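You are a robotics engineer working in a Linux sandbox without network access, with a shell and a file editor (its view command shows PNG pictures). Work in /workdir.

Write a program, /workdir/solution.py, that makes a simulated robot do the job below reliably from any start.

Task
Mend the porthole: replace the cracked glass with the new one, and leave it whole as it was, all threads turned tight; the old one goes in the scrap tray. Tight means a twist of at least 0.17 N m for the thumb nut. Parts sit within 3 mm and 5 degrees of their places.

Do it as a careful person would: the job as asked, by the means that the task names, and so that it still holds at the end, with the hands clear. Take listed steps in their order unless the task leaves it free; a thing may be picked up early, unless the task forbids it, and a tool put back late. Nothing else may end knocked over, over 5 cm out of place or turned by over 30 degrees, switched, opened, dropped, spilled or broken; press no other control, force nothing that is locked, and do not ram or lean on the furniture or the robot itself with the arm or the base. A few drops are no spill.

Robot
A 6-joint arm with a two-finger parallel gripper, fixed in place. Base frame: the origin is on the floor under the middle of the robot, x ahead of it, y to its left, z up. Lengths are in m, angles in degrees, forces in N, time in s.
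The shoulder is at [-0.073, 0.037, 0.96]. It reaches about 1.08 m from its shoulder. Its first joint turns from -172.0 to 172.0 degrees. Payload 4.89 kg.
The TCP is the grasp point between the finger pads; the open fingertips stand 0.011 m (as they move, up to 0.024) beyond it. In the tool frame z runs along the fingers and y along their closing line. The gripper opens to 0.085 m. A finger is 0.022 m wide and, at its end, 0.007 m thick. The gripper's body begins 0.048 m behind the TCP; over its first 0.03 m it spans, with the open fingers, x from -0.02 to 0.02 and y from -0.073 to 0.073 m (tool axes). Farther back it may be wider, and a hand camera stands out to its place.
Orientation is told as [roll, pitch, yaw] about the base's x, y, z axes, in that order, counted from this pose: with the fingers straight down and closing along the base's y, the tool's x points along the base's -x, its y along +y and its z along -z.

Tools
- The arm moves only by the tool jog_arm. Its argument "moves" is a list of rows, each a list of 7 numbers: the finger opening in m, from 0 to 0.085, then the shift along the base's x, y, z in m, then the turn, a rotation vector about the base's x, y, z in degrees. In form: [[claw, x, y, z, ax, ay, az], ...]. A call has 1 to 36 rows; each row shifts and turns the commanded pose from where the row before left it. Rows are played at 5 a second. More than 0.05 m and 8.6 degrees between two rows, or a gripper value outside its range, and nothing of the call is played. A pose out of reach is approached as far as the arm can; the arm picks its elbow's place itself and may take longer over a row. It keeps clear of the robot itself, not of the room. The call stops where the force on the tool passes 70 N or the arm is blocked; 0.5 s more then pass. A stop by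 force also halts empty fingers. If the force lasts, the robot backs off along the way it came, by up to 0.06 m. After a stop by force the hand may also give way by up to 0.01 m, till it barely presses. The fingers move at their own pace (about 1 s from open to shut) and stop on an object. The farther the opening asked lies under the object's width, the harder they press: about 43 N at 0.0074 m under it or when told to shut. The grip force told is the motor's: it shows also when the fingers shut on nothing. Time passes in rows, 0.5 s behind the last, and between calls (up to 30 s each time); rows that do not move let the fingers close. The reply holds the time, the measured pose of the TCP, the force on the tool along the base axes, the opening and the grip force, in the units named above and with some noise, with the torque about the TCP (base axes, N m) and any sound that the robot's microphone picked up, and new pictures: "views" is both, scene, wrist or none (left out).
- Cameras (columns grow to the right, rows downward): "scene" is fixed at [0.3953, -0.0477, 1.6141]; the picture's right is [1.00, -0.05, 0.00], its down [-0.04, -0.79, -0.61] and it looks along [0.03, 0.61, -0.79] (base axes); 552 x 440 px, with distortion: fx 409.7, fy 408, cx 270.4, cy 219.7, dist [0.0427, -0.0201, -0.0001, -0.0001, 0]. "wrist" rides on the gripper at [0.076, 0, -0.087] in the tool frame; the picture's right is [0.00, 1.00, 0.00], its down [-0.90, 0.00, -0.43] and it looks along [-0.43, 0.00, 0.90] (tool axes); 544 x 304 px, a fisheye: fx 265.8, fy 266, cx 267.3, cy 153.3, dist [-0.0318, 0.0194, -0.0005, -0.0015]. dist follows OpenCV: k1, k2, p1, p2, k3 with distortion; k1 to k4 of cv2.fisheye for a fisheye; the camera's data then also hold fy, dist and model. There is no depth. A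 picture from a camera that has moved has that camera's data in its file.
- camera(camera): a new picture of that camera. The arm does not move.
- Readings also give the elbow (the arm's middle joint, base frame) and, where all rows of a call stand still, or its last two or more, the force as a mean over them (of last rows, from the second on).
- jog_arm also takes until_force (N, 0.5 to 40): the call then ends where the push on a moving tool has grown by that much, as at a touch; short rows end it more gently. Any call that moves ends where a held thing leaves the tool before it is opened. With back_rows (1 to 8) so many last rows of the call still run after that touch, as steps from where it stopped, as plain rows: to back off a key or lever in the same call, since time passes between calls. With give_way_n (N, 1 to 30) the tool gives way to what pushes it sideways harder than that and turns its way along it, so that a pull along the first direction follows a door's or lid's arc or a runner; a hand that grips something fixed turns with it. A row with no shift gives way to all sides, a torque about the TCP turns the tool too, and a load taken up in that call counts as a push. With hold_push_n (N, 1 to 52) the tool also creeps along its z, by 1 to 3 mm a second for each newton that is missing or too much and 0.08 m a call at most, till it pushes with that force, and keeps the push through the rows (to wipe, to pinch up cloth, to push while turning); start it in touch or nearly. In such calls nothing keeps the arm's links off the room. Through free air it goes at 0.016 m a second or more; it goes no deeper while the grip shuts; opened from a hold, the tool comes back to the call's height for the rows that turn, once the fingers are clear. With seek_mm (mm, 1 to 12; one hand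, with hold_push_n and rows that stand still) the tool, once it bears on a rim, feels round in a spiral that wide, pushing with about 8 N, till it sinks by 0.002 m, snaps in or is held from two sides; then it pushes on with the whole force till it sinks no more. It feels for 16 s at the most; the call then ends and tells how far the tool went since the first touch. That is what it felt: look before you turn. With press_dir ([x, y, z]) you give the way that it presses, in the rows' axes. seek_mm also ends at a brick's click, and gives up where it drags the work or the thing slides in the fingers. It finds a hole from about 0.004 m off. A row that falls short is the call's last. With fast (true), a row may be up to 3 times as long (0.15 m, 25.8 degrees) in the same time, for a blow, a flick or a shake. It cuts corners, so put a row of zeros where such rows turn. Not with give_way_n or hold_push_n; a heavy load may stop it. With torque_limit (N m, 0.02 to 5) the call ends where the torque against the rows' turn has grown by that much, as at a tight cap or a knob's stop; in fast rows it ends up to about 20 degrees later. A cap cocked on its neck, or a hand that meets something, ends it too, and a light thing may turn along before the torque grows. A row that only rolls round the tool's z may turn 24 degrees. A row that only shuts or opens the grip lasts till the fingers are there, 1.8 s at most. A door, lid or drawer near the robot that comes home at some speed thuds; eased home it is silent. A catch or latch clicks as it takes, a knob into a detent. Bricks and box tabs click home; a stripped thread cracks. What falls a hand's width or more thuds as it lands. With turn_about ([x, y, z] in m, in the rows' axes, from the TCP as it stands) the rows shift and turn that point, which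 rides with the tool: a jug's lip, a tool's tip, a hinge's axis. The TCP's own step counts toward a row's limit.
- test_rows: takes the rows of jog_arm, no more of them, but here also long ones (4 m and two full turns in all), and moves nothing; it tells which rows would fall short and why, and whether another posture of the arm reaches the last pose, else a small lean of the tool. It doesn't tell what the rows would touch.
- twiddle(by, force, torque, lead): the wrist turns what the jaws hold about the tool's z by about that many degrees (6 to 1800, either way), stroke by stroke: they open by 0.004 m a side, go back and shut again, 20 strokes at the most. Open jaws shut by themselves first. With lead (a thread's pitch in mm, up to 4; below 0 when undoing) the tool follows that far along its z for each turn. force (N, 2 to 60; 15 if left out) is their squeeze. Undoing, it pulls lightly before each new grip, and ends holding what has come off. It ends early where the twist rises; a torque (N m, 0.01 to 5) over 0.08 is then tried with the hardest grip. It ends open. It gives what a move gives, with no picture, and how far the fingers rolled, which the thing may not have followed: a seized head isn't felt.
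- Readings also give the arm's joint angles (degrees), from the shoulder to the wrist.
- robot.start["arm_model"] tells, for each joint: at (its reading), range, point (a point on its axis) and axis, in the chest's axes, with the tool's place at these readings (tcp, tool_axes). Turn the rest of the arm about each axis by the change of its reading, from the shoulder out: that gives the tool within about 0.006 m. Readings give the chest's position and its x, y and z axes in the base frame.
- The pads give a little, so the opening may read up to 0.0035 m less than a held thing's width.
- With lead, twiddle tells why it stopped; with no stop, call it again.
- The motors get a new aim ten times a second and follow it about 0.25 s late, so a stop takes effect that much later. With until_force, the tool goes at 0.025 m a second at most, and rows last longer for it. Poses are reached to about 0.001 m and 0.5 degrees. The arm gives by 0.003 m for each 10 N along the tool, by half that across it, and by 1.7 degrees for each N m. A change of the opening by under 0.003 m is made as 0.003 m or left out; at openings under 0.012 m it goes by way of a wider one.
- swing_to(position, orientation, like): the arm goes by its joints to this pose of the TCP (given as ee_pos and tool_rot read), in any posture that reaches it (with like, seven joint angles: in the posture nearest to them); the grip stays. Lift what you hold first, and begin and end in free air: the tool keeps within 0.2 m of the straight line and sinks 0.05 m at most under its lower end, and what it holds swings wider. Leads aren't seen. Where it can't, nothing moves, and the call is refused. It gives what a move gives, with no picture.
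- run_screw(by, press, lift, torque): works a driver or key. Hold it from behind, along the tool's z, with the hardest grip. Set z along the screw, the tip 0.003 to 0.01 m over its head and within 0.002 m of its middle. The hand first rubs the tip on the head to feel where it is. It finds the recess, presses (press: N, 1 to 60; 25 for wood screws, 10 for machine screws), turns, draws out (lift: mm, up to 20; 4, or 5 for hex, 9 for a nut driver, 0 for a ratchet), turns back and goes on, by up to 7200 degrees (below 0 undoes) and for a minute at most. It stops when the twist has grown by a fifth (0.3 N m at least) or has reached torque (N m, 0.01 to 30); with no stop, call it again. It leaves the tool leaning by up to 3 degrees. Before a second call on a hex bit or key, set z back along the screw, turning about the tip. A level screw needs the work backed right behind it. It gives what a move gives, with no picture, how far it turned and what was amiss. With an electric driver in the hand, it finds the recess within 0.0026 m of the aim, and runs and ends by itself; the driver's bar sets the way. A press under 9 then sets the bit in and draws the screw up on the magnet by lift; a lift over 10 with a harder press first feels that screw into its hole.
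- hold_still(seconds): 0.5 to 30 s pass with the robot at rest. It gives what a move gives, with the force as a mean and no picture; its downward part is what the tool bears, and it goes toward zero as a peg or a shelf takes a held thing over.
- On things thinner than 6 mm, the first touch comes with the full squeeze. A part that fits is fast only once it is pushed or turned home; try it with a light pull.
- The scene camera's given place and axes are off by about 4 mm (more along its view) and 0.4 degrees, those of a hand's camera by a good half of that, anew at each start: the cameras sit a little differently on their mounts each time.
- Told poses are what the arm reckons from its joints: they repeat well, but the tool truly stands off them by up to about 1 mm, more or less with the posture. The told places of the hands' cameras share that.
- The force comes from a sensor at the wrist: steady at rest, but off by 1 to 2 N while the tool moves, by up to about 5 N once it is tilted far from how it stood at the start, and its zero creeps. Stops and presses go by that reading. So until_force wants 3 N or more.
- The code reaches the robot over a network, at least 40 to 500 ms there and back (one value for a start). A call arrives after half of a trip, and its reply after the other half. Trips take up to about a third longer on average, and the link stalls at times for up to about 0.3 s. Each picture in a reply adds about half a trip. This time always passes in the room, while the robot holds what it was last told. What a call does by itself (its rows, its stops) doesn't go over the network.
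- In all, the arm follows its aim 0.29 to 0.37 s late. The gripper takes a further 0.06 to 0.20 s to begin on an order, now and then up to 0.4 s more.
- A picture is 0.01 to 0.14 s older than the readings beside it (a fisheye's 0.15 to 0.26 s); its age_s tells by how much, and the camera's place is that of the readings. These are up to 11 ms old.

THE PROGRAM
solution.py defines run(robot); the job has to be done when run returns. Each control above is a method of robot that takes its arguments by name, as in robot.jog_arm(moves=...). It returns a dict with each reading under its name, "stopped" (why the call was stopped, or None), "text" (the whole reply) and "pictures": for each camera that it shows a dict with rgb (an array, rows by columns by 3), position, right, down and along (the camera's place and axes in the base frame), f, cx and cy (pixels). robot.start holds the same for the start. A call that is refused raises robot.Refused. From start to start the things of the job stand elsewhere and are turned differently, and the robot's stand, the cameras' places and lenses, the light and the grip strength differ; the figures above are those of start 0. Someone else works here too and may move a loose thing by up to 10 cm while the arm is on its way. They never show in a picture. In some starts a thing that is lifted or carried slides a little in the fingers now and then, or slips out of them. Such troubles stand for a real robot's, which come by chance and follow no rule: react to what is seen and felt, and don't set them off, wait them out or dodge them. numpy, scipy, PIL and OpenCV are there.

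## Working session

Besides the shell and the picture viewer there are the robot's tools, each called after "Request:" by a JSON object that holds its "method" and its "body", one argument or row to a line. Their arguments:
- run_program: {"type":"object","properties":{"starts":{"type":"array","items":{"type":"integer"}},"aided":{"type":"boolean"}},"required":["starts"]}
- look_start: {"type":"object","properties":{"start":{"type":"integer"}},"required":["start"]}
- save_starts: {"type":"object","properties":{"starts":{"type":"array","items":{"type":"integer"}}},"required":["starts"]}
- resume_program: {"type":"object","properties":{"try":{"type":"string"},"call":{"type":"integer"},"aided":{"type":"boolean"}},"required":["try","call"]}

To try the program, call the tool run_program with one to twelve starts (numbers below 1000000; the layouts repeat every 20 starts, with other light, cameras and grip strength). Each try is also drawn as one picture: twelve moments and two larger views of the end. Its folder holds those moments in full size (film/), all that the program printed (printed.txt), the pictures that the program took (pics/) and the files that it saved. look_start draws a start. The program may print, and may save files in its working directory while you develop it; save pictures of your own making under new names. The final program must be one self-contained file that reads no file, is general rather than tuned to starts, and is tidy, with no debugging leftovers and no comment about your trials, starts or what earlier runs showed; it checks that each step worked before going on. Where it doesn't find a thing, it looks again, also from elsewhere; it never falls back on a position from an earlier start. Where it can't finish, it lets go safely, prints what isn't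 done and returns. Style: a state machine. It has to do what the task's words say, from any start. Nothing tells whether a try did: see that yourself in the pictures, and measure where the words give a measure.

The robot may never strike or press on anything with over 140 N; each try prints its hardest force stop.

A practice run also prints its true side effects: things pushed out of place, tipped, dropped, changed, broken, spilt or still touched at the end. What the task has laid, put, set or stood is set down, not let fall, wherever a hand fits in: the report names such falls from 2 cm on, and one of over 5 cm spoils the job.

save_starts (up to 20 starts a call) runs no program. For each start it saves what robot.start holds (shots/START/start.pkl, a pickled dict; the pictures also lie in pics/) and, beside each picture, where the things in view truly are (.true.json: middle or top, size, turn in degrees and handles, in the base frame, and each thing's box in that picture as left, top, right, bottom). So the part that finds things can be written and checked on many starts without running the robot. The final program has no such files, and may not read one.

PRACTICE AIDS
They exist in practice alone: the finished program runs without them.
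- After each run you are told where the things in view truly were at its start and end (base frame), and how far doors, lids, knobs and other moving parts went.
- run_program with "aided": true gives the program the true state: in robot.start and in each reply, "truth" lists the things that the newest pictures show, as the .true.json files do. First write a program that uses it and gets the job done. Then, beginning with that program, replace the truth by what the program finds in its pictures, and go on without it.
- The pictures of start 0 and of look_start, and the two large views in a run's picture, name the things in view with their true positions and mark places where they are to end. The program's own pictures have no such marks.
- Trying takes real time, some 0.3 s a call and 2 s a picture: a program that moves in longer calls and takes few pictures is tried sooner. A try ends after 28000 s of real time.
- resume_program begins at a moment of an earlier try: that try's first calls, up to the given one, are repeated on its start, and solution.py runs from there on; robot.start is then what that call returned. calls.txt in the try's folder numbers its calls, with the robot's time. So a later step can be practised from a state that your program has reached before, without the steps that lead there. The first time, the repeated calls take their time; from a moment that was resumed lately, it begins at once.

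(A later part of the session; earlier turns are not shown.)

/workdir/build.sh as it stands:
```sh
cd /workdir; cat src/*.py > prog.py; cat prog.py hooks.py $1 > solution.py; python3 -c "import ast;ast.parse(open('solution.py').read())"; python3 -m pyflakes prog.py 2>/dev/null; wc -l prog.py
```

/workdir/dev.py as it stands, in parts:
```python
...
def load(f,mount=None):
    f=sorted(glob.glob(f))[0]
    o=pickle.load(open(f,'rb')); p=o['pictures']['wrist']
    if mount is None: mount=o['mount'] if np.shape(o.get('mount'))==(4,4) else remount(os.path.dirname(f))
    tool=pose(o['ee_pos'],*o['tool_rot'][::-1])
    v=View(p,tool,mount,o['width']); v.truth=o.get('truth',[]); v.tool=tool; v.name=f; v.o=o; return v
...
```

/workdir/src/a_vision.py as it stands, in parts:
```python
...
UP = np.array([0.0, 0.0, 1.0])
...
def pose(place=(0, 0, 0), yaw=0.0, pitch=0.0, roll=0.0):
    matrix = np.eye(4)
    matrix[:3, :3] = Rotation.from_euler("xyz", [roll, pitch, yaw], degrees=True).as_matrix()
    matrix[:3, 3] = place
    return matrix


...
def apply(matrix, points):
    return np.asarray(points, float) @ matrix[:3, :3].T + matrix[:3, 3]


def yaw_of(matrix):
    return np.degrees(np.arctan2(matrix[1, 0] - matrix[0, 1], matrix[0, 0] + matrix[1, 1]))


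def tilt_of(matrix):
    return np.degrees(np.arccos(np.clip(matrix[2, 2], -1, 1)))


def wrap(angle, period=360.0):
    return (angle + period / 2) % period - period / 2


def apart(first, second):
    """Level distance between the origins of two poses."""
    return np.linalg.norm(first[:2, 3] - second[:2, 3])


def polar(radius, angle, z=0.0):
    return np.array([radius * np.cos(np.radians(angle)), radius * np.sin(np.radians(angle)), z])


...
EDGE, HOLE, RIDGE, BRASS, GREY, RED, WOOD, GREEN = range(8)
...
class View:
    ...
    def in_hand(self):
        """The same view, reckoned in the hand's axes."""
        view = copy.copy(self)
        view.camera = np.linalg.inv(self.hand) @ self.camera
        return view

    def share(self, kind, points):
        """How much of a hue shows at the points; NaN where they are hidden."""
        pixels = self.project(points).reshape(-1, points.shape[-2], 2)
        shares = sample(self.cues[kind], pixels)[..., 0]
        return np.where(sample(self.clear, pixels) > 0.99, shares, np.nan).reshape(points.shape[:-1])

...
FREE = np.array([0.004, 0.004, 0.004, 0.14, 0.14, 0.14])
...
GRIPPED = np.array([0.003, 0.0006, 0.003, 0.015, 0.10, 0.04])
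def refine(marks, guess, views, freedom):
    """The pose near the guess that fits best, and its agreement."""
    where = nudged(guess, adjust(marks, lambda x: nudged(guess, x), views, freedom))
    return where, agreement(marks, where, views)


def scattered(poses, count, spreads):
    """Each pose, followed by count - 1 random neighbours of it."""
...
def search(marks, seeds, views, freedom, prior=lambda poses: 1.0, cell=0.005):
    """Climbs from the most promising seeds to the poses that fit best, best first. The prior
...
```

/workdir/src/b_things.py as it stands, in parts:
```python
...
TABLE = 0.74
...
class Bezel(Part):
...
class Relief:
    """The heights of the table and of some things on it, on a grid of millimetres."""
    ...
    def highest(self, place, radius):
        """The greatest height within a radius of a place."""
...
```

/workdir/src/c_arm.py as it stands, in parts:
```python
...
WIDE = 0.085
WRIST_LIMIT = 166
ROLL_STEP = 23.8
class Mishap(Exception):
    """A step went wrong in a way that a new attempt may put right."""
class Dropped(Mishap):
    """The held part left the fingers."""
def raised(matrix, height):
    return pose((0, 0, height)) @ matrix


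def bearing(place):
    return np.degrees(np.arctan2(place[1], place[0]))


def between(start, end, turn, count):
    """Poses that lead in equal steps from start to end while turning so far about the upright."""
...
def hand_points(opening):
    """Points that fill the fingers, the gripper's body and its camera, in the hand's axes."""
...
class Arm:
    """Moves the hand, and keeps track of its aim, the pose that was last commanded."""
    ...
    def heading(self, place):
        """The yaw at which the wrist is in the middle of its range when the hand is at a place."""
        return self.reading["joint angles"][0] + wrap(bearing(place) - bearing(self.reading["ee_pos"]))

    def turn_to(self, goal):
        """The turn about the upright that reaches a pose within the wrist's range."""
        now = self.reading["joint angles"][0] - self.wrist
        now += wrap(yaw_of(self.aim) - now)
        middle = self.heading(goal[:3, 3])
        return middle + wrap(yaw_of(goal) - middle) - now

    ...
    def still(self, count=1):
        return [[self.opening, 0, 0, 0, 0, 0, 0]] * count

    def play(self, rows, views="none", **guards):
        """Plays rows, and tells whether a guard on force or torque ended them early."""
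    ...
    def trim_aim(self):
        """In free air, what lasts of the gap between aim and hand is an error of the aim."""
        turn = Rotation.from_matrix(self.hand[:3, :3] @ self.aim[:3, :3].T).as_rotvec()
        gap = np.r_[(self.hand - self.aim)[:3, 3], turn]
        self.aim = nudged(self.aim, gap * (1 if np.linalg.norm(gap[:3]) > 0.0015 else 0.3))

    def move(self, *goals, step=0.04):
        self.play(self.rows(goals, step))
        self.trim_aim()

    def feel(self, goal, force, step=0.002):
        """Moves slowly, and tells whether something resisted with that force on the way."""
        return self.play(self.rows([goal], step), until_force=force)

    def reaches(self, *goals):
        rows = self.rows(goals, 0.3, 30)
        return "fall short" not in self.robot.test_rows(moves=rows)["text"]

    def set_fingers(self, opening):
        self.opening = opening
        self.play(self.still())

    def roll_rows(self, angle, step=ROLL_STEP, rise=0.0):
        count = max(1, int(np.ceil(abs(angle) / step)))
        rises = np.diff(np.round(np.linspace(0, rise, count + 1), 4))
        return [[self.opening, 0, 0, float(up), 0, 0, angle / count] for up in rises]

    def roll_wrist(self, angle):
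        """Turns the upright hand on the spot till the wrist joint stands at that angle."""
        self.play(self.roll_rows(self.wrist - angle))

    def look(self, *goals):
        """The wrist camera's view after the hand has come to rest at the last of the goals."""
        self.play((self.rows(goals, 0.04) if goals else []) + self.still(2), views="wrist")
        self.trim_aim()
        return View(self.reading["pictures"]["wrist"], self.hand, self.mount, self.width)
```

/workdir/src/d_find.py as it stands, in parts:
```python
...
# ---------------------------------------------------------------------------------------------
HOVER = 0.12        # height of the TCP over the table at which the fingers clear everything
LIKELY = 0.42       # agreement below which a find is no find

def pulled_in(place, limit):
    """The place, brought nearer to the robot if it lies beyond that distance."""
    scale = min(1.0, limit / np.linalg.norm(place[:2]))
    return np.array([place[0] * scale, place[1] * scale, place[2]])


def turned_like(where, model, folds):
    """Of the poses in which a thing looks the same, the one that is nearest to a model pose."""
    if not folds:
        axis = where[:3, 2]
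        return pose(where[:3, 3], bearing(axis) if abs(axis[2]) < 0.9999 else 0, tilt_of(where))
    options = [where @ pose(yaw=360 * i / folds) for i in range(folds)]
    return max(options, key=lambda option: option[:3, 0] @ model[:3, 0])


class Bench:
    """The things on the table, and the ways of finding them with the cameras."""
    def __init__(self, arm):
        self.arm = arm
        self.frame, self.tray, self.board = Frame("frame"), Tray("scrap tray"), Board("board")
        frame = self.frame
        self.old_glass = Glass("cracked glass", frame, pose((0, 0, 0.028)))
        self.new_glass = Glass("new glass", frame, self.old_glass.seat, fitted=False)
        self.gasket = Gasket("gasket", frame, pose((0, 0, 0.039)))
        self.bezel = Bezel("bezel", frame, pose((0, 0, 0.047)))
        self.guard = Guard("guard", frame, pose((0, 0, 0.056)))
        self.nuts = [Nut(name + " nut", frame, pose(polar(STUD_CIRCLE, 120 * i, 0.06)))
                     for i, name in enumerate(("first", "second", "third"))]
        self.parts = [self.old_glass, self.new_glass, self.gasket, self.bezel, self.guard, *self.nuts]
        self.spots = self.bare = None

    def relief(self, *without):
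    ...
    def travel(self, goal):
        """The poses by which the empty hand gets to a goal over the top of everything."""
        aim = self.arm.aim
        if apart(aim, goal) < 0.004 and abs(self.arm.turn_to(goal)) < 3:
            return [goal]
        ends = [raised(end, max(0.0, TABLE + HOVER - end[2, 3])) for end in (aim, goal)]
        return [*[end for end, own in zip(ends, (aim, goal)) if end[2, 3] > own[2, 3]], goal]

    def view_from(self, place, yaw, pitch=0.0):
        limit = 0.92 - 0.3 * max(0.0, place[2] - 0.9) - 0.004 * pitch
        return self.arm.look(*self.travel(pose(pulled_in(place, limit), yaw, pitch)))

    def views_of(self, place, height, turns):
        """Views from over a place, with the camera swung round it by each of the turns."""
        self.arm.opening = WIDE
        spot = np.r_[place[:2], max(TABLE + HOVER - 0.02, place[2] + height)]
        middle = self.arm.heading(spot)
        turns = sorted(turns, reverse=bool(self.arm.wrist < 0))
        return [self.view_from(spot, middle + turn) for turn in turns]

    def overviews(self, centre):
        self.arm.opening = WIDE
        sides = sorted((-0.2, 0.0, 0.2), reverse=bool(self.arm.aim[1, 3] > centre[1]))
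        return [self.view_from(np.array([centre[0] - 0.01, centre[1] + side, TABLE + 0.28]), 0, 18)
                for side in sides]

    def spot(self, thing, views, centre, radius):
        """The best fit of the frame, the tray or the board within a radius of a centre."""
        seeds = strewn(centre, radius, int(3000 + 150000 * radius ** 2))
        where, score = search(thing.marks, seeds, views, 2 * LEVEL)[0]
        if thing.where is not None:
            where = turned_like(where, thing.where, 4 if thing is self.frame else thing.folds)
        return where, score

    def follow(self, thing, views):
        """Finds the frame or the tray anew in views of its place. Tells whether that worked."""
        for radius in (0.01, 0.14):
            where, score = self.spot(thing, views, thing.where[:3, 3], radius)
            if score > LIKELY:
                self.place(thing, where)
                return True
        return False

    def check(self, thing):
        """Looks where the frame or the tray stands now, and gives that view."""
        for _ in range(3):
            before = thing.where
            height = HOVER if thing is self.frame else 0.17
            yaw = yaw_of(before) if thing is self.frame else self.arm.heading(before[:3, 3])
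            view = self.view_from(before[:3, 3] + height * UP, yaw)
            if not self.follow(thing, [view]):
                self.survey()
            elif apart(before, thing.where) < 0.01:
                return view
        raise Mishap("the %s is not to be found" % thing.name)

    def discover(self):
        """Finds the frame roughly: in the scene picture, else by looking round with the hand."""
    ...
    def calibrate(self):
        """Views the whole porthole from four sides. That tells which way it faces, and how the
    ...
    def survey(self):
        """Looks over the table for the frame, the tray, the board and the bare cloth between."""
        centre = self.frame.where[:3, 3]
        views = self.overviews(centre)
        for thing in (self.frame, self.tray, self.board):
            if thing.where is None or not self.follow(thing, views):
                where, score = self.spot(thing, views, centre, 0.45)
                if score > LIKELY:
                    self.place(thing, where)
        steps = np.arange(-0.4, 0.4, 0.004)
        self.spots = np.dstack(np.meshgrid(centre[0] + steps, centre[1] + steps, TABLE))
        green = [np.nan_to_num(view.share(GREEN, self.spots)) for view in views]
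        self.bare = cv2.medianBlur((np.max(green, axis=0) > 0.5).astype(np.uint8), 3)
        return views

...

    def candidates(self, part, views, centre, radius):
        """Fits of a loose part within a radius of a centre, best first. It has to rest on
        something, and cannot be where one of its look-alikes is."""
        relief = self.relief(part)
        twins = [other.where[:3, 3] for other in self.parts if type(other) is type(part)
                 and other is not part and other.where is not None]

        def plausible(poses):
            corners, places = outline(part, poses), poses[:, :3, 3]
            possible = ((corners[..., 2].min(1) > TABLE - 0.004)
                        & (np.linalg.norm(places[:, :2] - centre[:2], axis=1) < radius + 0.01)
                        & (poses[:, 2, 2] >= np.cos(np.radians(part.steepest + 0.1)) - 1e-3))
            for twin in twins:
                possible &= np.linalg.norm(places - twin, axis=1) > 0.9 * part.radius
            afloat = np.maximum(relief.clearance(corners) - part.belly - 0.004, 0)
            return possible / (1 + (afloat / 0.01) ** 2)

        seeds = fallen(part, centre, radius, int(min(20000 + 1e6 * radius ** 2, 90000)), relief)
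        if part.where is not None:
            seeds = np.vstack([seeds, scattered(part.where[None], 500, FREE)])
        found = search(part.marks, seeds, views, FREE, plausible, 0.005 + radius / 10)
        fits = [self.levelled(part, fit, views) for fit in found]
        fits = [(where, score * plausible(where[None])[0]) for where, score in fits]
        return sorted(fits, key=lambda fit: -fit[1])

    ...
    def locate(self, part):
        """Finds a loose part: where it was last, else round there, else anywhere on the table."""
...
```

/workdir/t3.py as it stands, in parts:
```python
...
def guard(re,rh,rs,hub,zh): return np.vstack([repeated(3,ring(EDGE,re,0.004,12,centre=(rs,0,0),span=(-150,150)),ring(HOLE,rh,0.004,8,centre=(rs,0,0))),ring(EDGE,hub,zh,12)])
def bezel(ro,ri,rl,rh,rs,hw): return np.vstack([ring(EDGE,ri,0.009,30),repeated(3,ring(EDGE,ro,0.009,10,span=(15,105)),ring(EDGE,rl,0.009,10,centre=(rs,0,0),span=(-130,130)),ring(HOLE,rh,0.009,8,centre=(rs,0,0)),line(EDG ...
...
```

View /workdir/v/a.png

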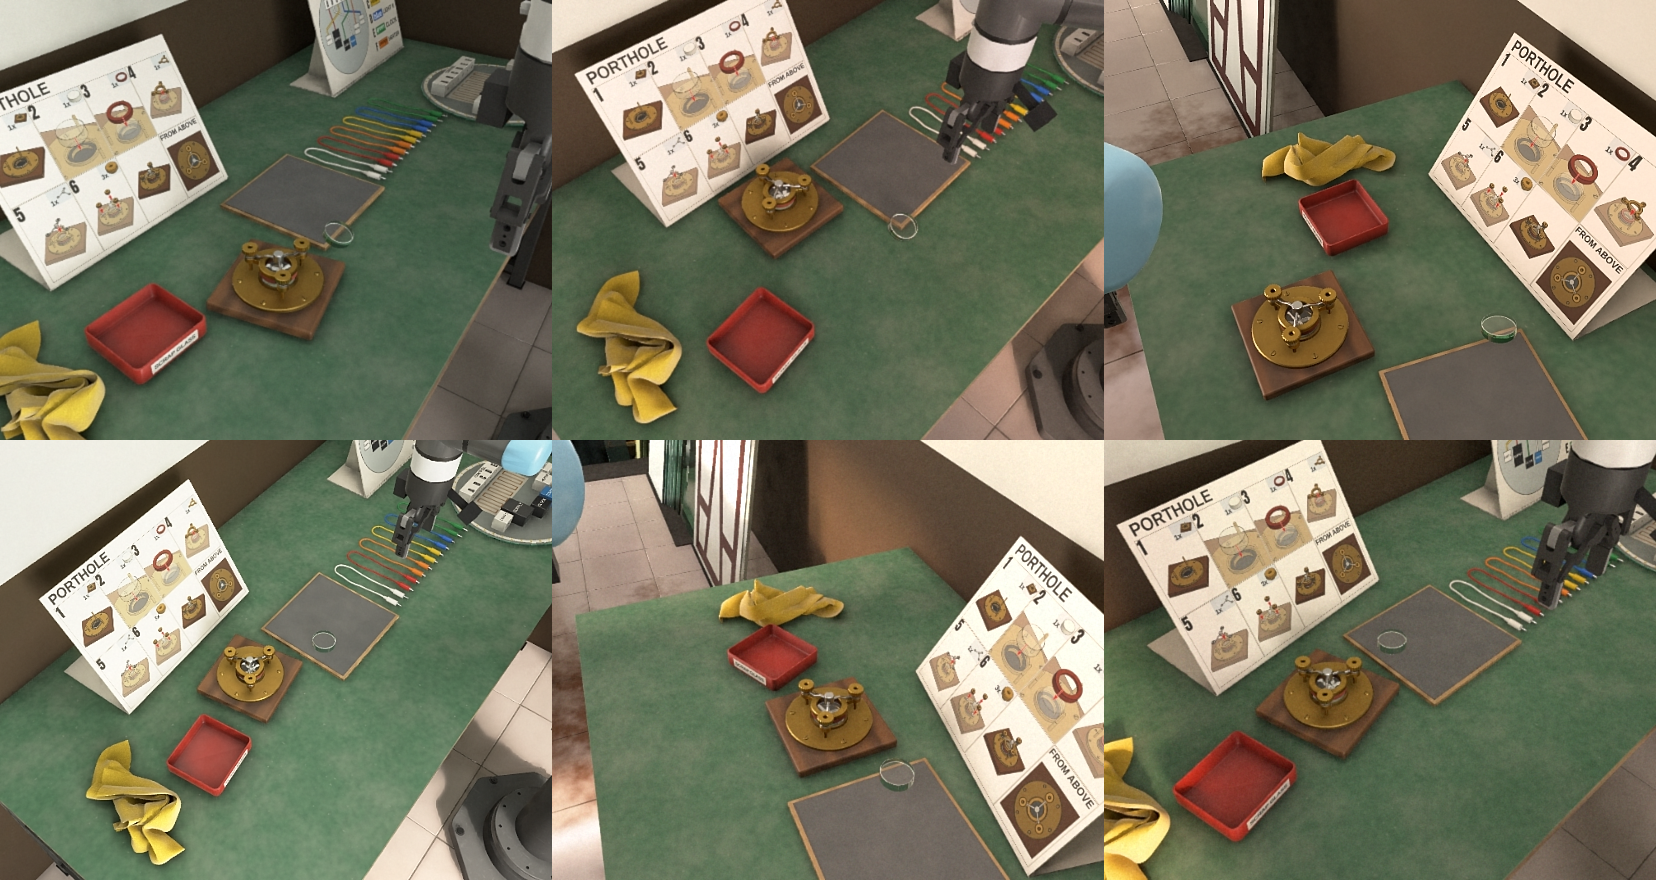

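```bash
cd /workdir; python3 - <<'E'
p='src/d_find.py'; s=open(p).read()
old=s[s.index('HOVER = 0.12'):s.index('def pulled_in')]
new='''HOVER = 0.12        # height of the TCP over the table at which the fingers clear the porthole
LIKELY = 0.42       # agreement below which a find is no find
CELL = 0.004        # step of the map of the table
LOOM = 2.2          # how steeply an unknown thing is taken to rise from its outline


'''
s=s.replace(old,new)
s=s.replace('''        self.spots = self.bare = None
''','''        self.spots = self.bare = self.unknown = None
        self.surveys = 0
''')
old=s[s.index('    def view_from('):s.index('    def views_of(')]
new='''    def headroom(self, points):
        """How far points are above the things on the table that are no part of the job."""
        if self.unknown is None:
            return points[..., 2] - TABLE
        cells = np.round((points[..., :2] - self.spots[0, 0, :2]) / CELL).astype(int)
        cells = np.clip(cells, 0, len(self.unknown) - 1)
        return points[..., 2] - self.unknown[cells[..., 1], cells[..., 0]]

    def view_from(self, place, yaw, pitch=0.0):
        limit = 0.92 - 0.3 * max(0.0, place[2] - 0.9) - 0.004 * pitch
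        hand = pose(pulled_in(place, limit), yaw, pitch)
        hand = raised(hand, max(0.0, -self.headroom(apply(hand, hand_points(WIDE))).min()))
        return self.arm.look(*self.travel(hand))

'''
s=s.replace(old,new)
old=s[s.index('    def overviews('):s.index('    def spot(')]
new='''    def overviews(self, centre):
        """Three views from high up along the table, from a little elsewhere each time."""
        self.arm.opening = WIDE
        middle = np.r_[centre[:2], TABLE + 0.28] - polar(0.03, 137.5 * self.surveys)
        self.surveys += 1
        sides = sorted((-0.2, 0.0, 0.2), reverse=bool(self.arm.aim[1, 3] > centre[1]))
        return [self.view_from(middle + (0, side, 0), 0, 18) for side in sides]

'''
s=s.replace(old,new)
old=s[s.index('        steps = np.arange(-0.4'):s.index('    def candidates(')]
new='''        steps = np.arange(-0.44, 0.44, CELL)
        self.spots = np.dstack(np.meshgrid(centre[0] + steps, centre[1] + steps, TABLE))
        green = [np.nan_to_num(view.share(GREEN, self.spots)) for view in views]
        self.bare = cv2.medianBlur((np.max(green, axis=0) > 0.5).astype(np.uint8), 3) > 0
        known = self.bare | (self.relief().height(self.spots) > TABLE + 0.001)
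        self.unknown = TABLE + np.minimum(LOOM * depth_inside(~known), 0.24)
        return views

    def free_spots(self, part, room):
        """Places on the bare table with that much room round them, nearest to the part first."""
        free = self.bare & (self.relief(part).height(self.spots) < TABLE + 0.001)
        roomy = (depth_inside(free) > room) & (np.linalg.norm(self.spots[..., :2], axis=2) < 0.88)
        spots = self.spots[::2, ::2][roomy[::2, ::2]]
        return spots[np.argsort(np.linalg.norm(spots - part.where[:3, 3], axis=1))]

'''
s=s.replace(old,new)
s=s.replace('''def turned_like(''','''def depth_inside(region):
    """For each cell of the table's map, how far it lies inside a region."""
    padded = np.pad(region, 1).astype(np.uint8)
    return CELL * cv2.distanceTransform(padded, cv2.DIST_L2, 5)[1:-1, 1:-1]


def turned_like(''')
s=s.replace('''            return possible / (1 + (afloat / 0.01) ** 2)
''','''            return possible * np.where(self.headroom(places) < -0.05, 0.6, 1) / (1 + (afloat / 0.01) ** 2)
''')
s=s.replace('''    def follow(self, thing, views):
        """Finds the frame or the tray anew in views of its place. Tells whether that worked."""
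        for radius in (0.01, 0.14):
            where, score = self.spot(thing, views, thing.where[:3, 3], radius)
            if score > LIKELY:
                self.place(thing, where)
                return True
''','''    def follow(self, thing, views, least=0.0):
        """Finds the frame, the tray or the board anew in views of its place, and tells whether
        that worked. A shift of less than least is put down to the views."""
        for radius in (0.01, 0.14):
            where, score = self.spot(thing, views, thing.where[:3, 3], radius)
            if score > LIKELY:
                if apart(where, thing.where) >= least:
                    self.place(thing, where)
                return True
''')
s=s.replace('''        """Looks where the frame or the tray stands now, and gives that view."""
        for _ in range(3):
''','''        """Looks where the frame or the tray stands now."""
        self.arm.opening = WIDE
        for _ in range(3):
''').replace('''            elif apart(before, thing.where) < 0.01:
                return view
''','''            elif apart(before, thing.where) < 0.01:
                return
''')
s+='''
    def look_at(self, part):
        """Brings the part's place up to date. A loose nut may turn out to be on its stud."""
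        if part.fitted:
            self.check(part.holder)
            return
        self.locate(part)
        if isinstance(part, Nut):
            off = np.linalg.inv(self.frame.where @ part.seat) @ part.where
            part.fitted = bool(np.linalg.norm(off[:2, 3]) < 0.003 and -0.003 < off[2, 3] < 0.012
                               and tilt_of(off) < 12)

    def lies_aside(self, part):
        """Whether the part lies flat, neither on the frame nor in the tray."""
        ground = Relief([self.frame, self.tray]).height(part.where[:3, 3])
        return not part.fitted and tilt_of(part.where) < 5 and ground < TABLE + 0.001

    def gasket_clings(self):
        """Whether the bezel, lying flat, has the gasket under it."""
        place = self.bezel.where[:3, 3]
        return place[2] - self.relief(self.bezel, self.gasket).highest(place, 0.025) > Bezel.belly / 2

    def confirm_seat(self, part):
        """Checks by sight that a part that was just set on the frame sits in its seat."""
        views = self.views_of(self.frame.where[:3, 3], HOVER, (-50, 50))
        if not self.follow(self.frame, views):
            raise Mishap("the frame is not where it was")
        seat = self.frame.where @ part.seat
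        where, score = refine(part.marks, seat, views, FREE)
        off = np.linalg.inv(seat) @ where
        if score < LIKELY or np.linalg.norm(off[:3, 3]) > 0.003 or tilt_of(off) > 4:
            raise Mishap("the %s does not sit right" % part.name)
        part.fitted, part.where = True, seat
'''
open(p,'w').write(s)
E
cat > src/e_hand.py <<'E'


# ---------------------------------------------------------------------------------------------
# Handling the parts
# ---------------------------------------------------------------------------------------------
GAP = 0.007             # how far a carried part keeps above what is under it
NUT_LEAN = (-25, 65)    # how far the hand can be pitched near the table, for its camera and body


def lean_of(grip):
    """By how much a part is pitched in the hand."""
    return np.degrees(np.arctan2(grip[0, 2], grip[2, 2]))


def righting_pitch(grip):
    """The hand's pitch that stands the held part upright, or else on its rim, and the tilt left."""
    for rest in (0, 90, -90):
        wanted = wrap(rest - lean_of(grip))
        pitch = np.clip(wanted, *NUT_LEAN)
        if abs(wanted - pitch) <= 12:
            return pitch, abs(rest)
    return 0.0, 180


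class Handler:
    """Takes, carries and sets down one part at a time."""

    def __init__(self, arm, bench):
        self.arm, self.bench = arm, bench
        self.held = None
        self.grip = None        # pose of the held part in the hand

    def surroundings(self, part):
        bench = self.bench
        return bench.relief(part, *([bench.gasket] if part is bench.bezel else []))

    def choose(self, options, part, margin=0.004):
        """Of (cost, hand pose) pairs, the pose that is cheapest, clear of things and in reach."""
        relief = self.surroundings(part)
        points = np.vstack([hand_points(opening) for opening in (part.opening, part.width)])
        ranked = []
        for cost, hand in options:
            twist = abs(wrap(yaw_of(hand) - self.arm.heading(hand[:3, 3])))
            filled = apply(hand, points)
            clearance = min(relief.clearance(filled),
                            self.bench.headroom(filled[points[:, 2] > 0.045]).min())
            if twist < (WRIST_LIMIT if tilt_of(hand) < 25 else 125) and clearance > -0.001:
                ranked.append((cost + (twist / 150) ** 2 + 400 * max(0.0, margin - clearance), hand))
        for _, hand in sorted(ranked, key=lambda entry: entry[0])[:12]:
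            if self.arm.reaches(raised(hand, 0.06), hand):
                return hand
        raise Mishap("the hand finds no room for the %s" % part.name)

    def grasps(self, part):
        """The ways to take a loose part, with their costs."""
        if isinstance(part, Nut) and tilt_of(part.where) > 1:
            return self.tumbled_grasps(part)
        spins = range(0, 360, 120 if part.folds else 15)
        hands = [part.where @ pose(yaw=spin) @ pose(part.grip, flip)
                 for spin in spins for flip in ((0, 180) if part.folds else (0,))]
        facing = yaw_of(part.where if part.folds else self.bench.frame.where)
        return [(abs(wrap(yaw_of(hand) - facing)) / 200, hand) for hand in hands]

    @staticmethod
    def tumbled_grasps(nut):
        """The ways to take a nut across its rim from which it can be set down nearer upright."""
        options = []
        for spin in range(0, 360, 15):
            closing = (nut.where @ pose(yaw=spin))[:3, 1]
            if abs(closing[2]) > 0.55:
                continue
            level = pose(apply(nut.where, nut.waist * UP), bearing(closing) - 90, 0,
                         np.degrees(np.arcsin(closing[2])))
            for pitch in (-15, 0, 15, 30, 45, 60):
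                for depth in (0.019, 0.0215, 0.024):
                    hand = level @ pose(pitch=pitch) @ pose(depth * UP)
                    grip = np.linalg.inv(hand) @ nut.where
                    back, rest = righting_pitch(grip)
                    if rest < max(45, tilt_of(nut.where) - 25):
                        left = abs(wrap(lean_of(grip) + back)) - rest
                        options.append((rest / 30 + (tilt_of(hand) + abs(back)) / 100
                                        + abs(left) / 20 + 60 * depth, hand))
        return options

    def take(self, part):
        """Closes the fingers on a part that has just been looked at, and lifts it."""
        arm = self.arm
        if part.fitted:
            hand = part.where @ pose(part.grip)
        else:
            hand = self.choose(self.grasps(part), part, 0.002 if isinstance(part, Nut) else 0.004)
        arm.opening, part.fitted = part.opening, False
        arm.move(*self.bench.travel(hand @ pose(0.028 * UP)))
        if arm.feel(hand, 6, 0.003) and np.linalg.norm((hand - arm.hand)[:3, 3]) > 0.002:
            raise Mishap("the fingers met something on their way to the %s" % part.name)
        grip = np.linalg.inv(arm.hand) @ part.where
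        grip[1, 3] -= apply(grip, part.waist * UP)[1]
        arm.set_fingers(part.squeeze)
        if not -0.0045 < arm.width - part.width < 0.002:
            raise Mishap("the fingers did not close on the %s" % part.name)
        self.held, self.grip = part, grip
        self.lift()

    def clear_height(self, hand, relief):
        """The height of the hand, at that place and turn, at which it and its part are clear."""
        part, where = self.held, hand @ self.grip
        corners = apply(where, part.corners) - part.belly * UP
        points = apply(hand, hand_points(part.width + 0.01))
        ground = relief.highest(apply(where, part.waist * UP), part.radius + 0.008)
        rise = max(ground - corners[:, 2].min(), -relief.clearance(points),
                   -self.bench.headroom(np.vstack([corners, points])).min())
        return hand[2, 3] + rise + GAP

    def lift(self):
        """Raises the held part clear of what it rested on, or off the studs."""
        arm, part = self.arm, self.held
        rise = self.clear_height(arm.aim, self.surroundings(part)) - arm.aim[2, 3]
        if arm.feel(raised(arm.aim, max(rise, GAP)), 9, 0.003):
            self.release()
            raise Mishap("the %s does not come free" % part.name)

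    def carry(self, goal):
        """Carries the held part low over the things on the table, till it is just above the goal."""
        arm, relief = self.arm, self.surroundings(self.held)
        turn, lean = arm.turn_to(goal), abs(tilt_of(goal) - tilt_of(arm.aim))
        count = int(max(apart(arm.aim, goal) / 0.012, (abs(turn) + lean) / 7)) + 1
        path = [arm.aim, *between(arm.aim, goal, turn, count)]
        heights = np.pad([self.clear_height(hand, relief) for hand in path], 1, "edge")
        heights = np.max([heights[:-2], heights[1:-1], heights[2:]], axis=0)
        path = [raised(hand, height - hand[2, 3]) for hand, height in zip(path, heights)]
        if arm.play(arm.rows(path, 0.016), until_force=7 + lean / 20):
            raise Mishap("the %s met something on its way" % self.held.name)
        arm.trim_aim()
        self.check_held()

    def check_held(self):
        if self.arm.width < self.held.width - 0.0045:
            raise Dropped("the %s is no longer between the fingers" % self.held.name)

    def lower(self, goal, beyond):
        """Lowers the held part till it bears on something. Tells how far above the goal that is."""
        self.arm.feel(raised(goal, -beyond), 4, 0.0015)
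        self.check_held()
        return self.arm.hand[2, 3] - goal[2, 3]

    def release(self):
        """Opens the fingers a little and draws them straight back."""
        arm, part = self.arm, self.held
        if part is not None:
            part.where = arm.hand @ self.grip
        self.held = None
        arm.set_fingers(min(WIDE, arm.width + 0.012) if part is None else part.opening)
        arm.move(arm.aim @ pose(0.035 * UP), step=0.015)

    def resting(self, place, yaw, pitch):
        """The hand's pose at which the held part rests on the level of a place."""
        hand = pose(yaw=yaw, pitch=pitch)
        where = hand @ self.grip
        hand[:2, 3] = place[:2] - apply(where, self.held.waist * UP)[:2]
        hand[2, 3] = place[2] - apply(where, self.held.corners)[:, 2].min()
        return hand

    def set_down(self, goal):
        self.carry(goal)
        self.lower(goal, 0.006)
        self.release()

    def park(self):
        """Sets the held part down on the bare table, upright if one turn of the hand can do that."""
        arm, part = self.arm, self.held
        part.where = arm.hand @ self.grip
        pitch, rest = righting_pitch(self.grip)
        spots = self.bench.free_spots(part, max(part.radius + 0.018, 0.034))
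        spots = spots[:120:8] if abs(pitch) < 30 else spots[::1 + len(spots) // 40]
        relief, points = self.surroundings(part), hand_points(part.opening)
        options = []
        for spot in spots:
            for turn in range(-180, 180, 20):
                yaw = yaw_of(arm.aim) + turn
                hand, opposite = (self.resting(spot, yaw + half, pitch) for half in (0, 180))
                twist = abs(wrap(yaw - arm.heading(spot)))
                if rest and (abs(twist - 90) > 25 or relief.clearance(apply(opposite, points)) < 0):
                    continue
                options.append((8 * apart(hand, arm.aim) + abs(turn) / 250, hand))
        self.set_down(self.choose(options, part, 0.001))

    def sight_grip(self, view):
        """Measures how the part sits in the fingers, in which it may have slid."""
        part, own = self.held, [view.in_hand()]
        near = refine(part.marks, self.grip, own, GRIPPED / 4)
        freedom = GRIPPED * ((1, 1, 0.05, 1, 0.05, 1) if isinstance(part, Nut) else 1)
        far = search(part.marks, scattered(self.grip[None], 3000, 1.5 * freedom), own, freedom)[0]
        self.seen = (self.grip, near, far)
        self.grip = (far if far[1] > near[1] + 0.1 else near)[0]

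    def seat_hand(self, seat, yaw):
        """The hand's pose that brings the held part to a seat; at that yaw if the part is round."""
        if self.held.folds:
            return seat @ np.linalg.inv(self.grip)
        hand = pose(yaw=yaw, pitch=-lean_of(self.grip))
        hand[:3, 3] = seat[:3, 3] - (hand @ self.grip)[:3, 3]
        return hand

    def insert(self, seat, tolerance, yaw):
        """Brings the held part to a seat, given in the frame's axes, and lowers it home. Tells
        how far above the seat it came to rest."""
        arm, frame, part = self.arm, self.bench.frame, self.held
        goal = self.seat_hand(frame.where @ seat, yaw)
        for _ in range(3):
            self.carry(goal)
            view, before = arm.look(), goal
            self.sight_grip(view)
            if not self.bench.follow(frame, [view], least=0.002):
                raise Mishap("the frame is not where it was")
            goal = self.seat_hand(frame.where @ seat, yaw)
            if np.abs(goal - before)[:3, 3].max() < 0.003:
                break
        above = arm.aim[2, 3] - goal[2, 3]
        for shift in [np.zeros(3)] + [polar(0.0013, angle) for angle in (0, 180, 60, 240, 120, 300)]:
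            aim = pose(shift) @ goal
            arm.move(raised(aim, above), step=0.004)
            height = self.lower(aim, 0.005)
            if height < tolerance:
                return height
            above = height + 0.003
            arm.move(raised(arm.aim, 0.003), step=0.004)
        raise Mishap("the %s does not go home" % part.name)
E
cat > src/f_job.py <<'E'


# ---------------------------------------------------------------------------------------------
# Turning the nuts
# ---------------------------------------------------------------------------------------------
THREAD = 6.0        # turns that a nut makes from its seat to the end of the stud's thread
PITCH = 0.001
LOOSE_GRIP = 0.033  # opening at which the fingers swing round a nut without touching it


class Spanner:
    """Turns nuts on their studs in strokes of the wrist, and counts the turns."""

    def __init__(self, arm, bench):
        self.arm, self.bench = arm, bench
        self.turns_out = {nut: 0.0 for nut in bench.nuts}

    def hand_at(self, nut):
        """The hand's pose for turning a nut, at the present yaw."""
        place = apply(self.bench.frame.where @ nut.seat, nut.grip) + self.turns_out[nut] * PITCH * UP
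        return pose(place, yaw_of(self.arm.aim))

    def go_to(self, nut, wrist):
        """Brings the open fingers round a nut, with the wrist at that angle."""
        arm = self.arm
        arm.opening = LOOSE_GRIP
        arm.move(*self.bench.travel(raised(self.hand_at(nut), 0.024)))
        arm.roll_wrist(wrist)
        if arm.feel(self.hand_at(nut), 6, 0.003):
            raise Mishap("the fingers met something on their way to the %s" % nut.name)

    def swing_back(self, wrist):
        self.arm.opening = LOOSE_GRIP
        self.arm.play(self.arm.still() + self.arm.roll_rows(self.arm.wrist - wrist))

    def stroke(self, nut, angle, step=ROLL_STEP, **guards):
        """Grips a nut and turns it by an angle (below 0 tightens). Tells whether torque ended that."""
        arm, wrist = self.arm, self.arm.wrist
        rows = []
        if arm.opening != nut.squeeze:
            rows = arm.rows([self.hand_at(nut)], 0.004)
            arm.opening = nut.squeeze
            rows += arm.still()
        stopped = arm.play(rows + arm.roll_rows(angle, step, PITCH * angle / 360), **guards)
        if abs(arm.width - nut.width) > 0.003:
            nut.fitted = False
            raise Mishap("the %s is not on its stud" % nut.name)
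        self.turns_out[nut] = float(np.clip(self.turns_out[nut] + (wrist - arm.wrist) / 360, 0, THREAD))
        return stopped

    def comes_off(self):
        """Tries the gripped nut with a light pull."""
        return not self.arm.feel(raised(self.arm.aim, 0.004), 5)

    def let_go(self):
        self.arm.set_fingers(LOOSE_GRIP)
        self.arm.move(raised(self.arm.aim, 0.024))

    def undo(self, nut):
        """Turns a nut till it comes off; it is then in the fingers."""
        self.go_to(nut, WRIST_LIMIT)
        for _ in range(12):
            self.stroke(nut, self.arm.wrist + WRIST_LIMIT)
            if self.turns_out[nut] > THREAD - 0.8 and self.comes_off():
                self.turns_out[nut] = THREAD
                return
            self.swing_back(WRIST_LIMIT)
        raise Mishap("the %s does not come off" % nut.name)

    def catches(self, nut):
        """Gives a nut on the end of its stud the first strokes. Tells whether it then holds."""
        self.stroke(nut, self.arm.wrist - WRIST_LIMIT, torque_limit=0.2)
        return not self.comes_off()

    def run_down(self, nut):
        """Turns a nut down to half a turn short of its seat."""
        for _ in range(12):
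            if self.turns_out[nut] < 0.55:
                return
            self.swing_back(-WRIST_LIMIT)
            angle = min(2 * WRIST_LIMIT, 360 * (self.turns_out[nut] - 0.45))
            self.stroke(nut, -angle, torque_limit=0.3)
        raise Mishap("the %s is stuck on its thread" % nut.name)

    def tighten(self, nut, torque):
        arm = self.arm
        self.go_to(nut, -WRIST_LIMIT)
        arm.set_fingers(nut.squeeze)
        out = []
        for _ in range(130):
            if arm.wrist > WRIST_LIMIT - 5:
                self.swing_back(-WRIST_LIMIT)
                out.append("|")
            self.stroke(nut, -4.5)
            out.append("%d" % (100 * arm.reading["wrist_torque"][2]))
            if arm.reading["wrist_torque"][2] > torque:
                break
        print("TIGHTEN", nut.name, torque, " ".join(out))
        self.let_go()


# ---------------------------------------------------------------------------------------------
# The job, as a state machine. Each state looks, does one step, checks it and names the next
# state. After a mishap the hand is freed, and the same state starts again from what it then sees.
# ---------------------------------------------------------------------------------------------
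MISHAP_LIMIT = 8
STEP_LIMIT = 150


class Job:
    def __init__(self, robot):
        self.arm = Arm(robot)
        self.bench = Bench(self.arm)
        self.handler = Handler(self.arm, self.bench)
        self.spanner = Spanner(self.arm, self.bench)
        self.to_remove = list(self.bench.nuts)
        self.interrupted = None

    def run(self, state):
        mishaps = 0
        for _ in range(STEP_LIMIT):
            if state is None or mishaps > MISHAP_LIMIT:
                break
            try:
                state = state()
            except (Mishap, self.arm.robot.Refused) as mishap:
                print("%s: %s" % (state.__name__.replace("_", " "), mishap))
                mishaps += 1
                if isinstance(mishap, Dropped):
                    self.handler.release()
                if state != self.recover:
                    self.interrupted, state = state, self.recover
        if state is not None:
            print("NOT DONE")
        self.free_hand()
        self.arm.opening = WIDE
        self.arm.move(raised(self.arm.aim, max(0.0, TABLE + 0.2 - self.arm.aim[2, 3])))

    def free_hand(self):
        """Ends with the fingers empty and drawn back; a part in them is set down first."""
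        handler = self.handler
        if handler.held is not None:
            try:
                handler.lift()
                handler.park()
                return
            except Dropped:
                pass
            except Mishap:
                if handler.held is not None:
                    handler.lower(self.arm.aim, 0.1)
        handler.release()

    def put_aside(self, part):
        """One step towards having a part lie flat beside the frame. Tells whether it does."""
        self.bench.look_at(part)
        if self.bench.lies_aside(part):
            return True
        if isinstance(part, Nut) and part.fitted:
            self.spanner.undo(part)
            self.handler.held, self.handler.grip, part.fitted = part, pose(-np.array(part.grip)), False
            self.handler.lift()
        else:
            self.handler.take(part)
        self.handler.park()
        return False

    def fit(self, part, tolerance):
        """Takes a part that has just been looked at, and sets it on its seat."""
        self.handler.take(part)
        if self.handler.insert(part.seat, tolerance, yaw_of(self.bench.frame.where)) < -0.003:
            raise Mishap("the %s finds nothing to rest on" % part.name)
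        self.handler.release()
        self.bench.confirm_seat(part)

    # -- States ----------------------------------------------------------------------------------
    def recover(self):
        self.free_hand()
        if self.bench.surveys:
            self.bench.check(self.bench.frame)
        return self.interrupted

    def find_porthole(self):
        self.bench.discover()
        self.bench.calibrate()
        return self.find_new_glass

    def find_new_glass(self):
        self.bench.locate(self.bench.new_glass)
        return self.find_tray

    def find_tray(self):
        if self.bench.tray.where is None:
            self.bench.survey()
        if self.bench.tray.where is None:
            raise Mishap("the scrap tray is not to be found")
        return self.remove_nuts

    def remove_nuts(self):
        if self.put_aside(self.to_remove[0]):
            self.to_remove.pop(0)
        return self.remove_nuts if self.to_remove else self.remove_guard

    def remove_guard(self):
        if self.bench.guard.fitted:
            self.bench.survey()
        return self.remove_bezel if self.put_aside(self.bench.guard) else self.remove_guard

    def remove_bezel(self):
        if not self.put_aside(self.bench.bezel):
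            return self.remove_bezel
        self.bench.gasket.fitted = False
        if not self.bench.gasket_clings():
            return self.remove_gasket
        self.bench.gasket.where = None
        return self.scrap_old_glass

    def remove_gasket(self):
        return self.scrap_old_glass if self.put_aside(self.bench.gasket) else self.remove_gasket

    def scrap_old_glass(self):
        bench, handler = self.bench, self.handler
        glass, tray = bench.old_glass, bench.tray
        bench.check(tray)
        bench.look_at(glass)
        inside = np.linalg.inv(tray.where) @ glass.where
        if np.all(np.abs(inside[:3, 3]) < (0.04, 0.045, 0.012)):
            glass.holder, glass.seat, glass.fitted = tray, inside, True
            return self.fit_new_glass
        handler.take(glass)
        middle = tray.where[:3, 3] + tray.floor * UP
        options = [(50 * inward + abs(pitch) / 8,
                    handler.resting(middle - polar(inward, yaw), yaw, pitch))
                   for yaw in yaw_of(tray.where) + np.arange(0, 360, 90)
                   for inward in (0, 0.012, 0.022) for pitch in (0, -8, -15)]
        handler.set_down(handler.choose(options, glass))
        return self.scrap_old_glass

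    def fit_new_glass(self):
        self.bench.look_at(self.bench.new_glass)
        self.fit(self.bench.new_glass, 0.0022)
        return self.fit_bezel if self.bench.gasket.where is None else self.fit_gasket

    def fit_gasket(self):
        self.bench.look_at(self.bench.gasket)
        self.fit(self.bench.gasket, 0.0025)
        return self.fit_bezel

    def fit_bezel(self):
        bench = self.bench
        if not self.put_aside(bench.bezel):
            return self.fit_bezel
        if not bench.gasket.fitted and not bench.gasket_clings():
            return self.fit_gasket
        self.fit(bench.bezel, 0.003)
        bench.gasket.fitted = True
        return self.fit_guard

    def fit_guard(self):
        self.bench.look_at(self.bench.guard)
        self.fit(self.bench.guard, 0.003)
        return self.fit_nuts

    def fit_nuts(self):
        arm, bench, handler, spanner = self.arm, self.bench, self.handler, self.spanner
        nut = next((nut for nut in bench.nuts if spanner.turns_out[nut] > 0.7 or not nut.fitted), None)
        if nut is None:
            return self.tighten_nuts
        bench.look_at(nut)
        if nut.fitted:
            spanner.go_to(nut, -WRIST_LIMIT)
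        elif tilt_of(nut.where) > 1:
            handler.take(nut)
            handler.park()
            return self.fit_nuts
        else:
            handler.take(nut)
            start = raised(nut.seat, THREAD * PITCH)
            handler.insert(start, 0.0018, arm.heading(apply(bench.frame.where, start[:3, 3])) + 155)
            spanner.turns_out[nut] = THREAD
        if spanner.turns_out[nut] > THREAD - 0.5 and not spanner.catches(nut):
            handler.held, handler.grip, nut.fitted = nut, pose(-np.array(nut.grip)), False
            raise Mishap("the thread of the %s did not catch" % nut.name)
        handler.held, nut.fitted = None, True
        spanner.run_down(nut)
        spanner.let_go()
        bench.check(bench.frame)
        return self.fit_nuts

    def tighten_nuts(self):
        for torque in (0.13, 0.4, 0.4):
            for nut in self.bench.nuts:
                self.spanner.tighten(nut, torque)
            self.bench.check(self.bench.frame)
        return None


def run(robot):
    job = Job(robot)
    job.run(job.find_porthole)
E
cat > hooks.py <<'E'


# ---- development hooks (never part of the final program) ----
import pickle as _pk, builtins as _b, traceback as _tb, time as _t, sys as _sys
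_LOG = open("log.txt", "w", buffering=1)
_NOTES = []
_ST = {"n": 0, "calls": 0, "truth": [], "t": 0, "seen": {}, "stop": None, "resume": None}
def _log(*a): _b.print(*a, file=_LOG)
def print(*a):
    _log("## t=%.0f" % _ST["t"], *a)
    if not str(a[0]).isupper() or a[0] == "NOT DONE": _NOTES.append("%.0f " % _ST["t"] + " ".join(map(str, a))[:90])
def _f(T): return "[%.1f %.1f %.1f y%.1f t%.1f]" % (*(1000 * T[:3, 3]), yaw_of(T), tilt_of(T)) if T is not None else "None"
class _Robot:
    def __init__(s, r): s.r = r; s.start = r.start; s.Refused = r.Refused; s.note(r.start)
    def note(s, o):
        for t in o.get("truth") or []:
            if t["name"] == "thumb nut": continue
            old = _ST["seen"].get(t["name"]); _ST["seen"][t["name"]] = np.array(t["centre"])
            if old is not None and np.linalg.norm(old - t["centre"]) > 0.008 and t["name"] not in ("porthole guard", "porthole bezel", "porthole gasket", "cracked glass") and "plug" not in t["name"]: _log("JUMP", t["name"], old, t["centre"])
    def __getattr__(s, name):
        def call(**kw):
            o = getattr(s.r, name)(**kw); _ST["calls"] += 1
            if "ee_pos" in o:
                _ST["t"] = o["time"]
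                g = " ".join("%s=%s" % (k, v) for k, v in kw.items() if k not in ("moves", "views"))
                _log("  c%d t=%.1f n=%d %s" % (_ST["calls"], o["time"], len(kw.get("moves", [])), g), o["ee_pos"], o["tool_rot"], "F", o["ft_force"], "Tz", o["wrist_torque"][2], "w", o["width"], o["grip_force"], "q7", o["joint angles"][6], (o["stopped"] or "")[:50], *[l for l in o["text"].split("\n") if "sound" in l or "heard" in l])
            if o.get("pictures"):
                if o.get("truth"): _ST["truth"] = o["truth"]; s.note(o)
                o["mount"] = _ST["job"].arm.mount
                _pk.dump(o, open("%03d.pkl" % _ST["n"], "wb")); _log("  pic", _ST["n"]); _ST["n"] += 1
            return o
        return call
_NAMES = {"cracked glass": "cracked glass", "new glass": "glass", "gasket": "porthole gasket", "bezel": "porthole bezel", "guard": "porthole guard", "frame": "porthole frame", "scrap tray": "scrap tray", "board": "porthole parts board"}
def _true(thing, T):
    c = [t for t in _ST["truth"] if t["name"] == _NAMES.get(thing.name, "thumb nut")]
    if not c or T is None: return ""
    def mid(t): return np.array(t["centre"]) - (polar(0.01175, t["yaw"] + 90) if thing.name in ("bezel", "guard") else 0)
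    t = min(c, key=lambda t: np.linalg.norm(mid(t) - T[:3, 3]))
    return "err %s tilt %s" % (np.round(1000 * (apply(T, (0, 0, t["size"][2] / 2)) - mid(t)), 1).tolist(), t["tilt"])
def _wrap(cls, name, after):
    f = getattr(cls, name)
    def g(self, *a, **k):
        r = f(self, *a, **k); _log(name.upper(), after(self, r, *a)); return r
    g.__name__ = name; setattr(cls, name, g)
_wrap(Bench, "spot", lambda s, r, th, v, c, rad: "%s r=%.2f %s %.2f %s" % (th.name, rad, _f(r[0]), r[1], _true(th, r[0])))
_wrap(Bench, "candidates", lambda s, r, p, v, c, rad: "%s r=%.2f " % (p.name, rad) + " ".join("%s %.2f" % (_f(w), a) for w, a in r[:3]))
_wrap(Bench, "locate", lambda s, r, p: "%s %s %s" % (p.name, _f(p.where), _true(p, p.where)))
_wrap(Bench, "calibrate", lambda s, r: "%s %s %s" % (np.round(s.arm.mount[:3, 3] * 1000, 1), _f(s.frame.where), _true(s.frame, s.frame.where)))
_wrap(Bench, "survey", lambda s, r: _pk.dump((s.spots[0, 0], s.bare, s.unknown), open("map%d.pk" % s.surveys, "wb")))
_wrap(Handler, "lower", lambda s, r, g, b: "%s %.1f" % (s.held.name, 1000 * r))
_wrap(Handler, "choose", lambda s, r, *a: _f(r))
_wrap(Handler, "sight_grip", lambda s, r, v: "%s felt %s near %s %.2f far %s %.2f felt-%s" % (s.held.name, _f(s.seen[0]), _f(s.seen[1][0]), s.seen[1][1], _f(s.seen[2][0]), s.seen[2][1], _true(s.held, v.hand @ s.seen[0])))
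def _set_down(self, goal, f=Handler.set_down):
    self.carry(goal); grip = self.grip; self.sight_grip(self.arm.look()); self.grip = grip
    self.lower(goal, 0.006); self.release()
Handler.set_down = _set_down
def _snapshot(job, name):
    b = job.bench; things = [b.frame, b.tray, b.board, *b.parts]
    return dict(state=name, where=[t.where for t in things], parts=[(p.fitted, p.seat, p.holder is b.tray) for p in b.parts], mount=job.arm.mount, aim=job.arm.aim, opening=job.arm.opening,
                maps=(b.spots, b.bare, b.unknown, b.surveys), turns=[job.spanner.turns_out[n] for n in b.nuts], left=len(job.to_remove))
def _restore(job, d):
    b = job.bench
    for t, w in zip([b.frame, b.tray, b.board, *b.parts], d["where"]): t.where = w
    for p, (f, s, h) in zip(b.parts, d["parts"]): p.fitted, p.seat, p.holder = f, s, b.tray if h else b.frame
    job.arm.mount, job.arm.aim, job.arm.opening = d["mount"], d["aim"], d["opening"]
    b.spots, b.bare, b.unknown, b.surveys = d["maps"]
    for n, t in zip(b.nuts, d["turns"]): job.spanner.turns_out[n] = t
    job.to_remove = job.to_remove[3 - d["left"]:]
    return getattr(job, d["state"])
def _state(name):
    f = getattr(Job, name)
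    def g(self):
        _log("== STATE", name, "t=%.0f call %d" % (_ST["t"], _ST["calls"]))
        if name != "recover" and _ST["calls"]: _pk.dump(_snapshot(self, name), open("state%d.pk" % _ST["calls"], "wb"))
        if name == _ST["stop"]: return None
        return f(self)
    g.__name__ = name; setattr(Job, name, g)
for _n in [n for n in vars(Job) if n.startswith(("find_", "remove_", "scrap_", "fit_", "tighten_", "inspect", "recover"))]: _state(_n)
def run(robot):
    if _ST["resume"]: robot.start["pictures"] = _pk.load(open(_ST["resume"].rsplit("/", 1)[0] + "/001.pkl", "rb"))["pictures"]
    job = _ST["job"] = Job(_Robot(robot))
    try: job.run(_restore(job, _pk.load(open(_ST["resume"], "rb"))) if _ST["resume"] else job.find_porthole)
    except Exception: _log(_tb.format_exc()); _NOTES.append(_tb.format_exc()[-400:])
    _b.print("cpu %.0f" % _t.process_time(), "; ".join(_NOTES[:8]), "..." * (len(_NOTES) > 8))
E
echo '_ST["stop"]="remove_nuts"' > x_find.py; bash build.sh x_find.py; nproc
```

```text
1571 prog.py
2
```

Request:
{"method": "run_program", "body": {
  "starts": [223],
  "aided": true
}}

```text
start 223: the program crashed; ended at 0 s after 0 calls; force stops 0; side effects: none; picture: runs/013_start223/film.png
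truly, at the start (base frame, m): porthole frame middle [0.708, 0.563, 0.774], turned -92.0 degrees; glass middle [0.513, 0.438, 0.756], turned 106.0 degrees; porthole gasket middle [0.708, 0.563, 0.783], turned -92.0 degrees; porthole bezel middle [0.72, 0.562, 0.792], turned -92.0 degrees; porthole guard middle [0.72, 0.562, 0.806], turned -92.0 degrees; thumb nut middle [0.755, 0.561, 0.807], turned -92.0 degrees; thumb nut middle [0.686, 0.604, 0.807], turned -92.0 degrees; thumb nut middle [0.683, 0.523, 0.807], turned -92.0 degrees; cracked glass middle [0.708, 0.563, 0.776], turned -92.0 degrees; scrap top [0.523, 0.766, 0.744], turned -82.0 degrees; scrap tray middle [0.523, 0.766, 0.756], turned -82.0 degrees
truly, at the end (base frame, m): porthole frame middle [0.708, 0.563, 0.774], turned -92.0 degrees; glass middle [0.513, 0.438, 0.756], turned 106.0 degrees; porthole gasket middle [0.708, 0.563, 0.783], turned -92.0 degrees; porthole bezel middle [0.72, 0.562, 0.792], turned -92.0 degrees; porthole guard middle [0.72, 0.562, 0.806], turned -92.0 degrees; thumb nut middle [0.755, 0.561, 0.807], turned -92.0 degrees; thumb nut middle [0.686, 0.604, 0.807], turned -92.0 degrees; thumb nut middle [0.683, 0.523, 0.807], turned -92.0 degrees; cracked glass middle [0.708, 0.563, 0.776], turned -92.0 degrees; scrap top [0.523, 0.766, 0.744], turned -82.0 degrees; scrap tray middle [0.523, 0.766, 0.756], turned -82.0 degrees
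Traceback (most recent call last):
  File "solution.py", line 1652, in run
    job = _ST["job"] = Job(_Robot(robot))
                           ~~~~~~^^^^^^^
  File "solution.py", line 1585, in __init__
    def __init__(s, r): s.r = r; s.start = r.start; s.Refused = r.Refused; s.note(r.start)
                                                                           ~~~~~~^^^^^^^^^
  File "solution.py", line 1589, in note
    old = _ST["seen"].get(t["name"]); _ST["seen"][t["name"]] = np.array(t["centre"])
                                                                        ~^^^^^^^^^^
KeyError: 'centre'
```

```bash
cd /workdir; sed -i 's/if t\["name"\] == "thumb nut": continue/if t["name"] == "thumb nut" or "centre" not in t: continue/' hooks.py; bash build.sh x_find.py
```

```text
1571 prog.py
```

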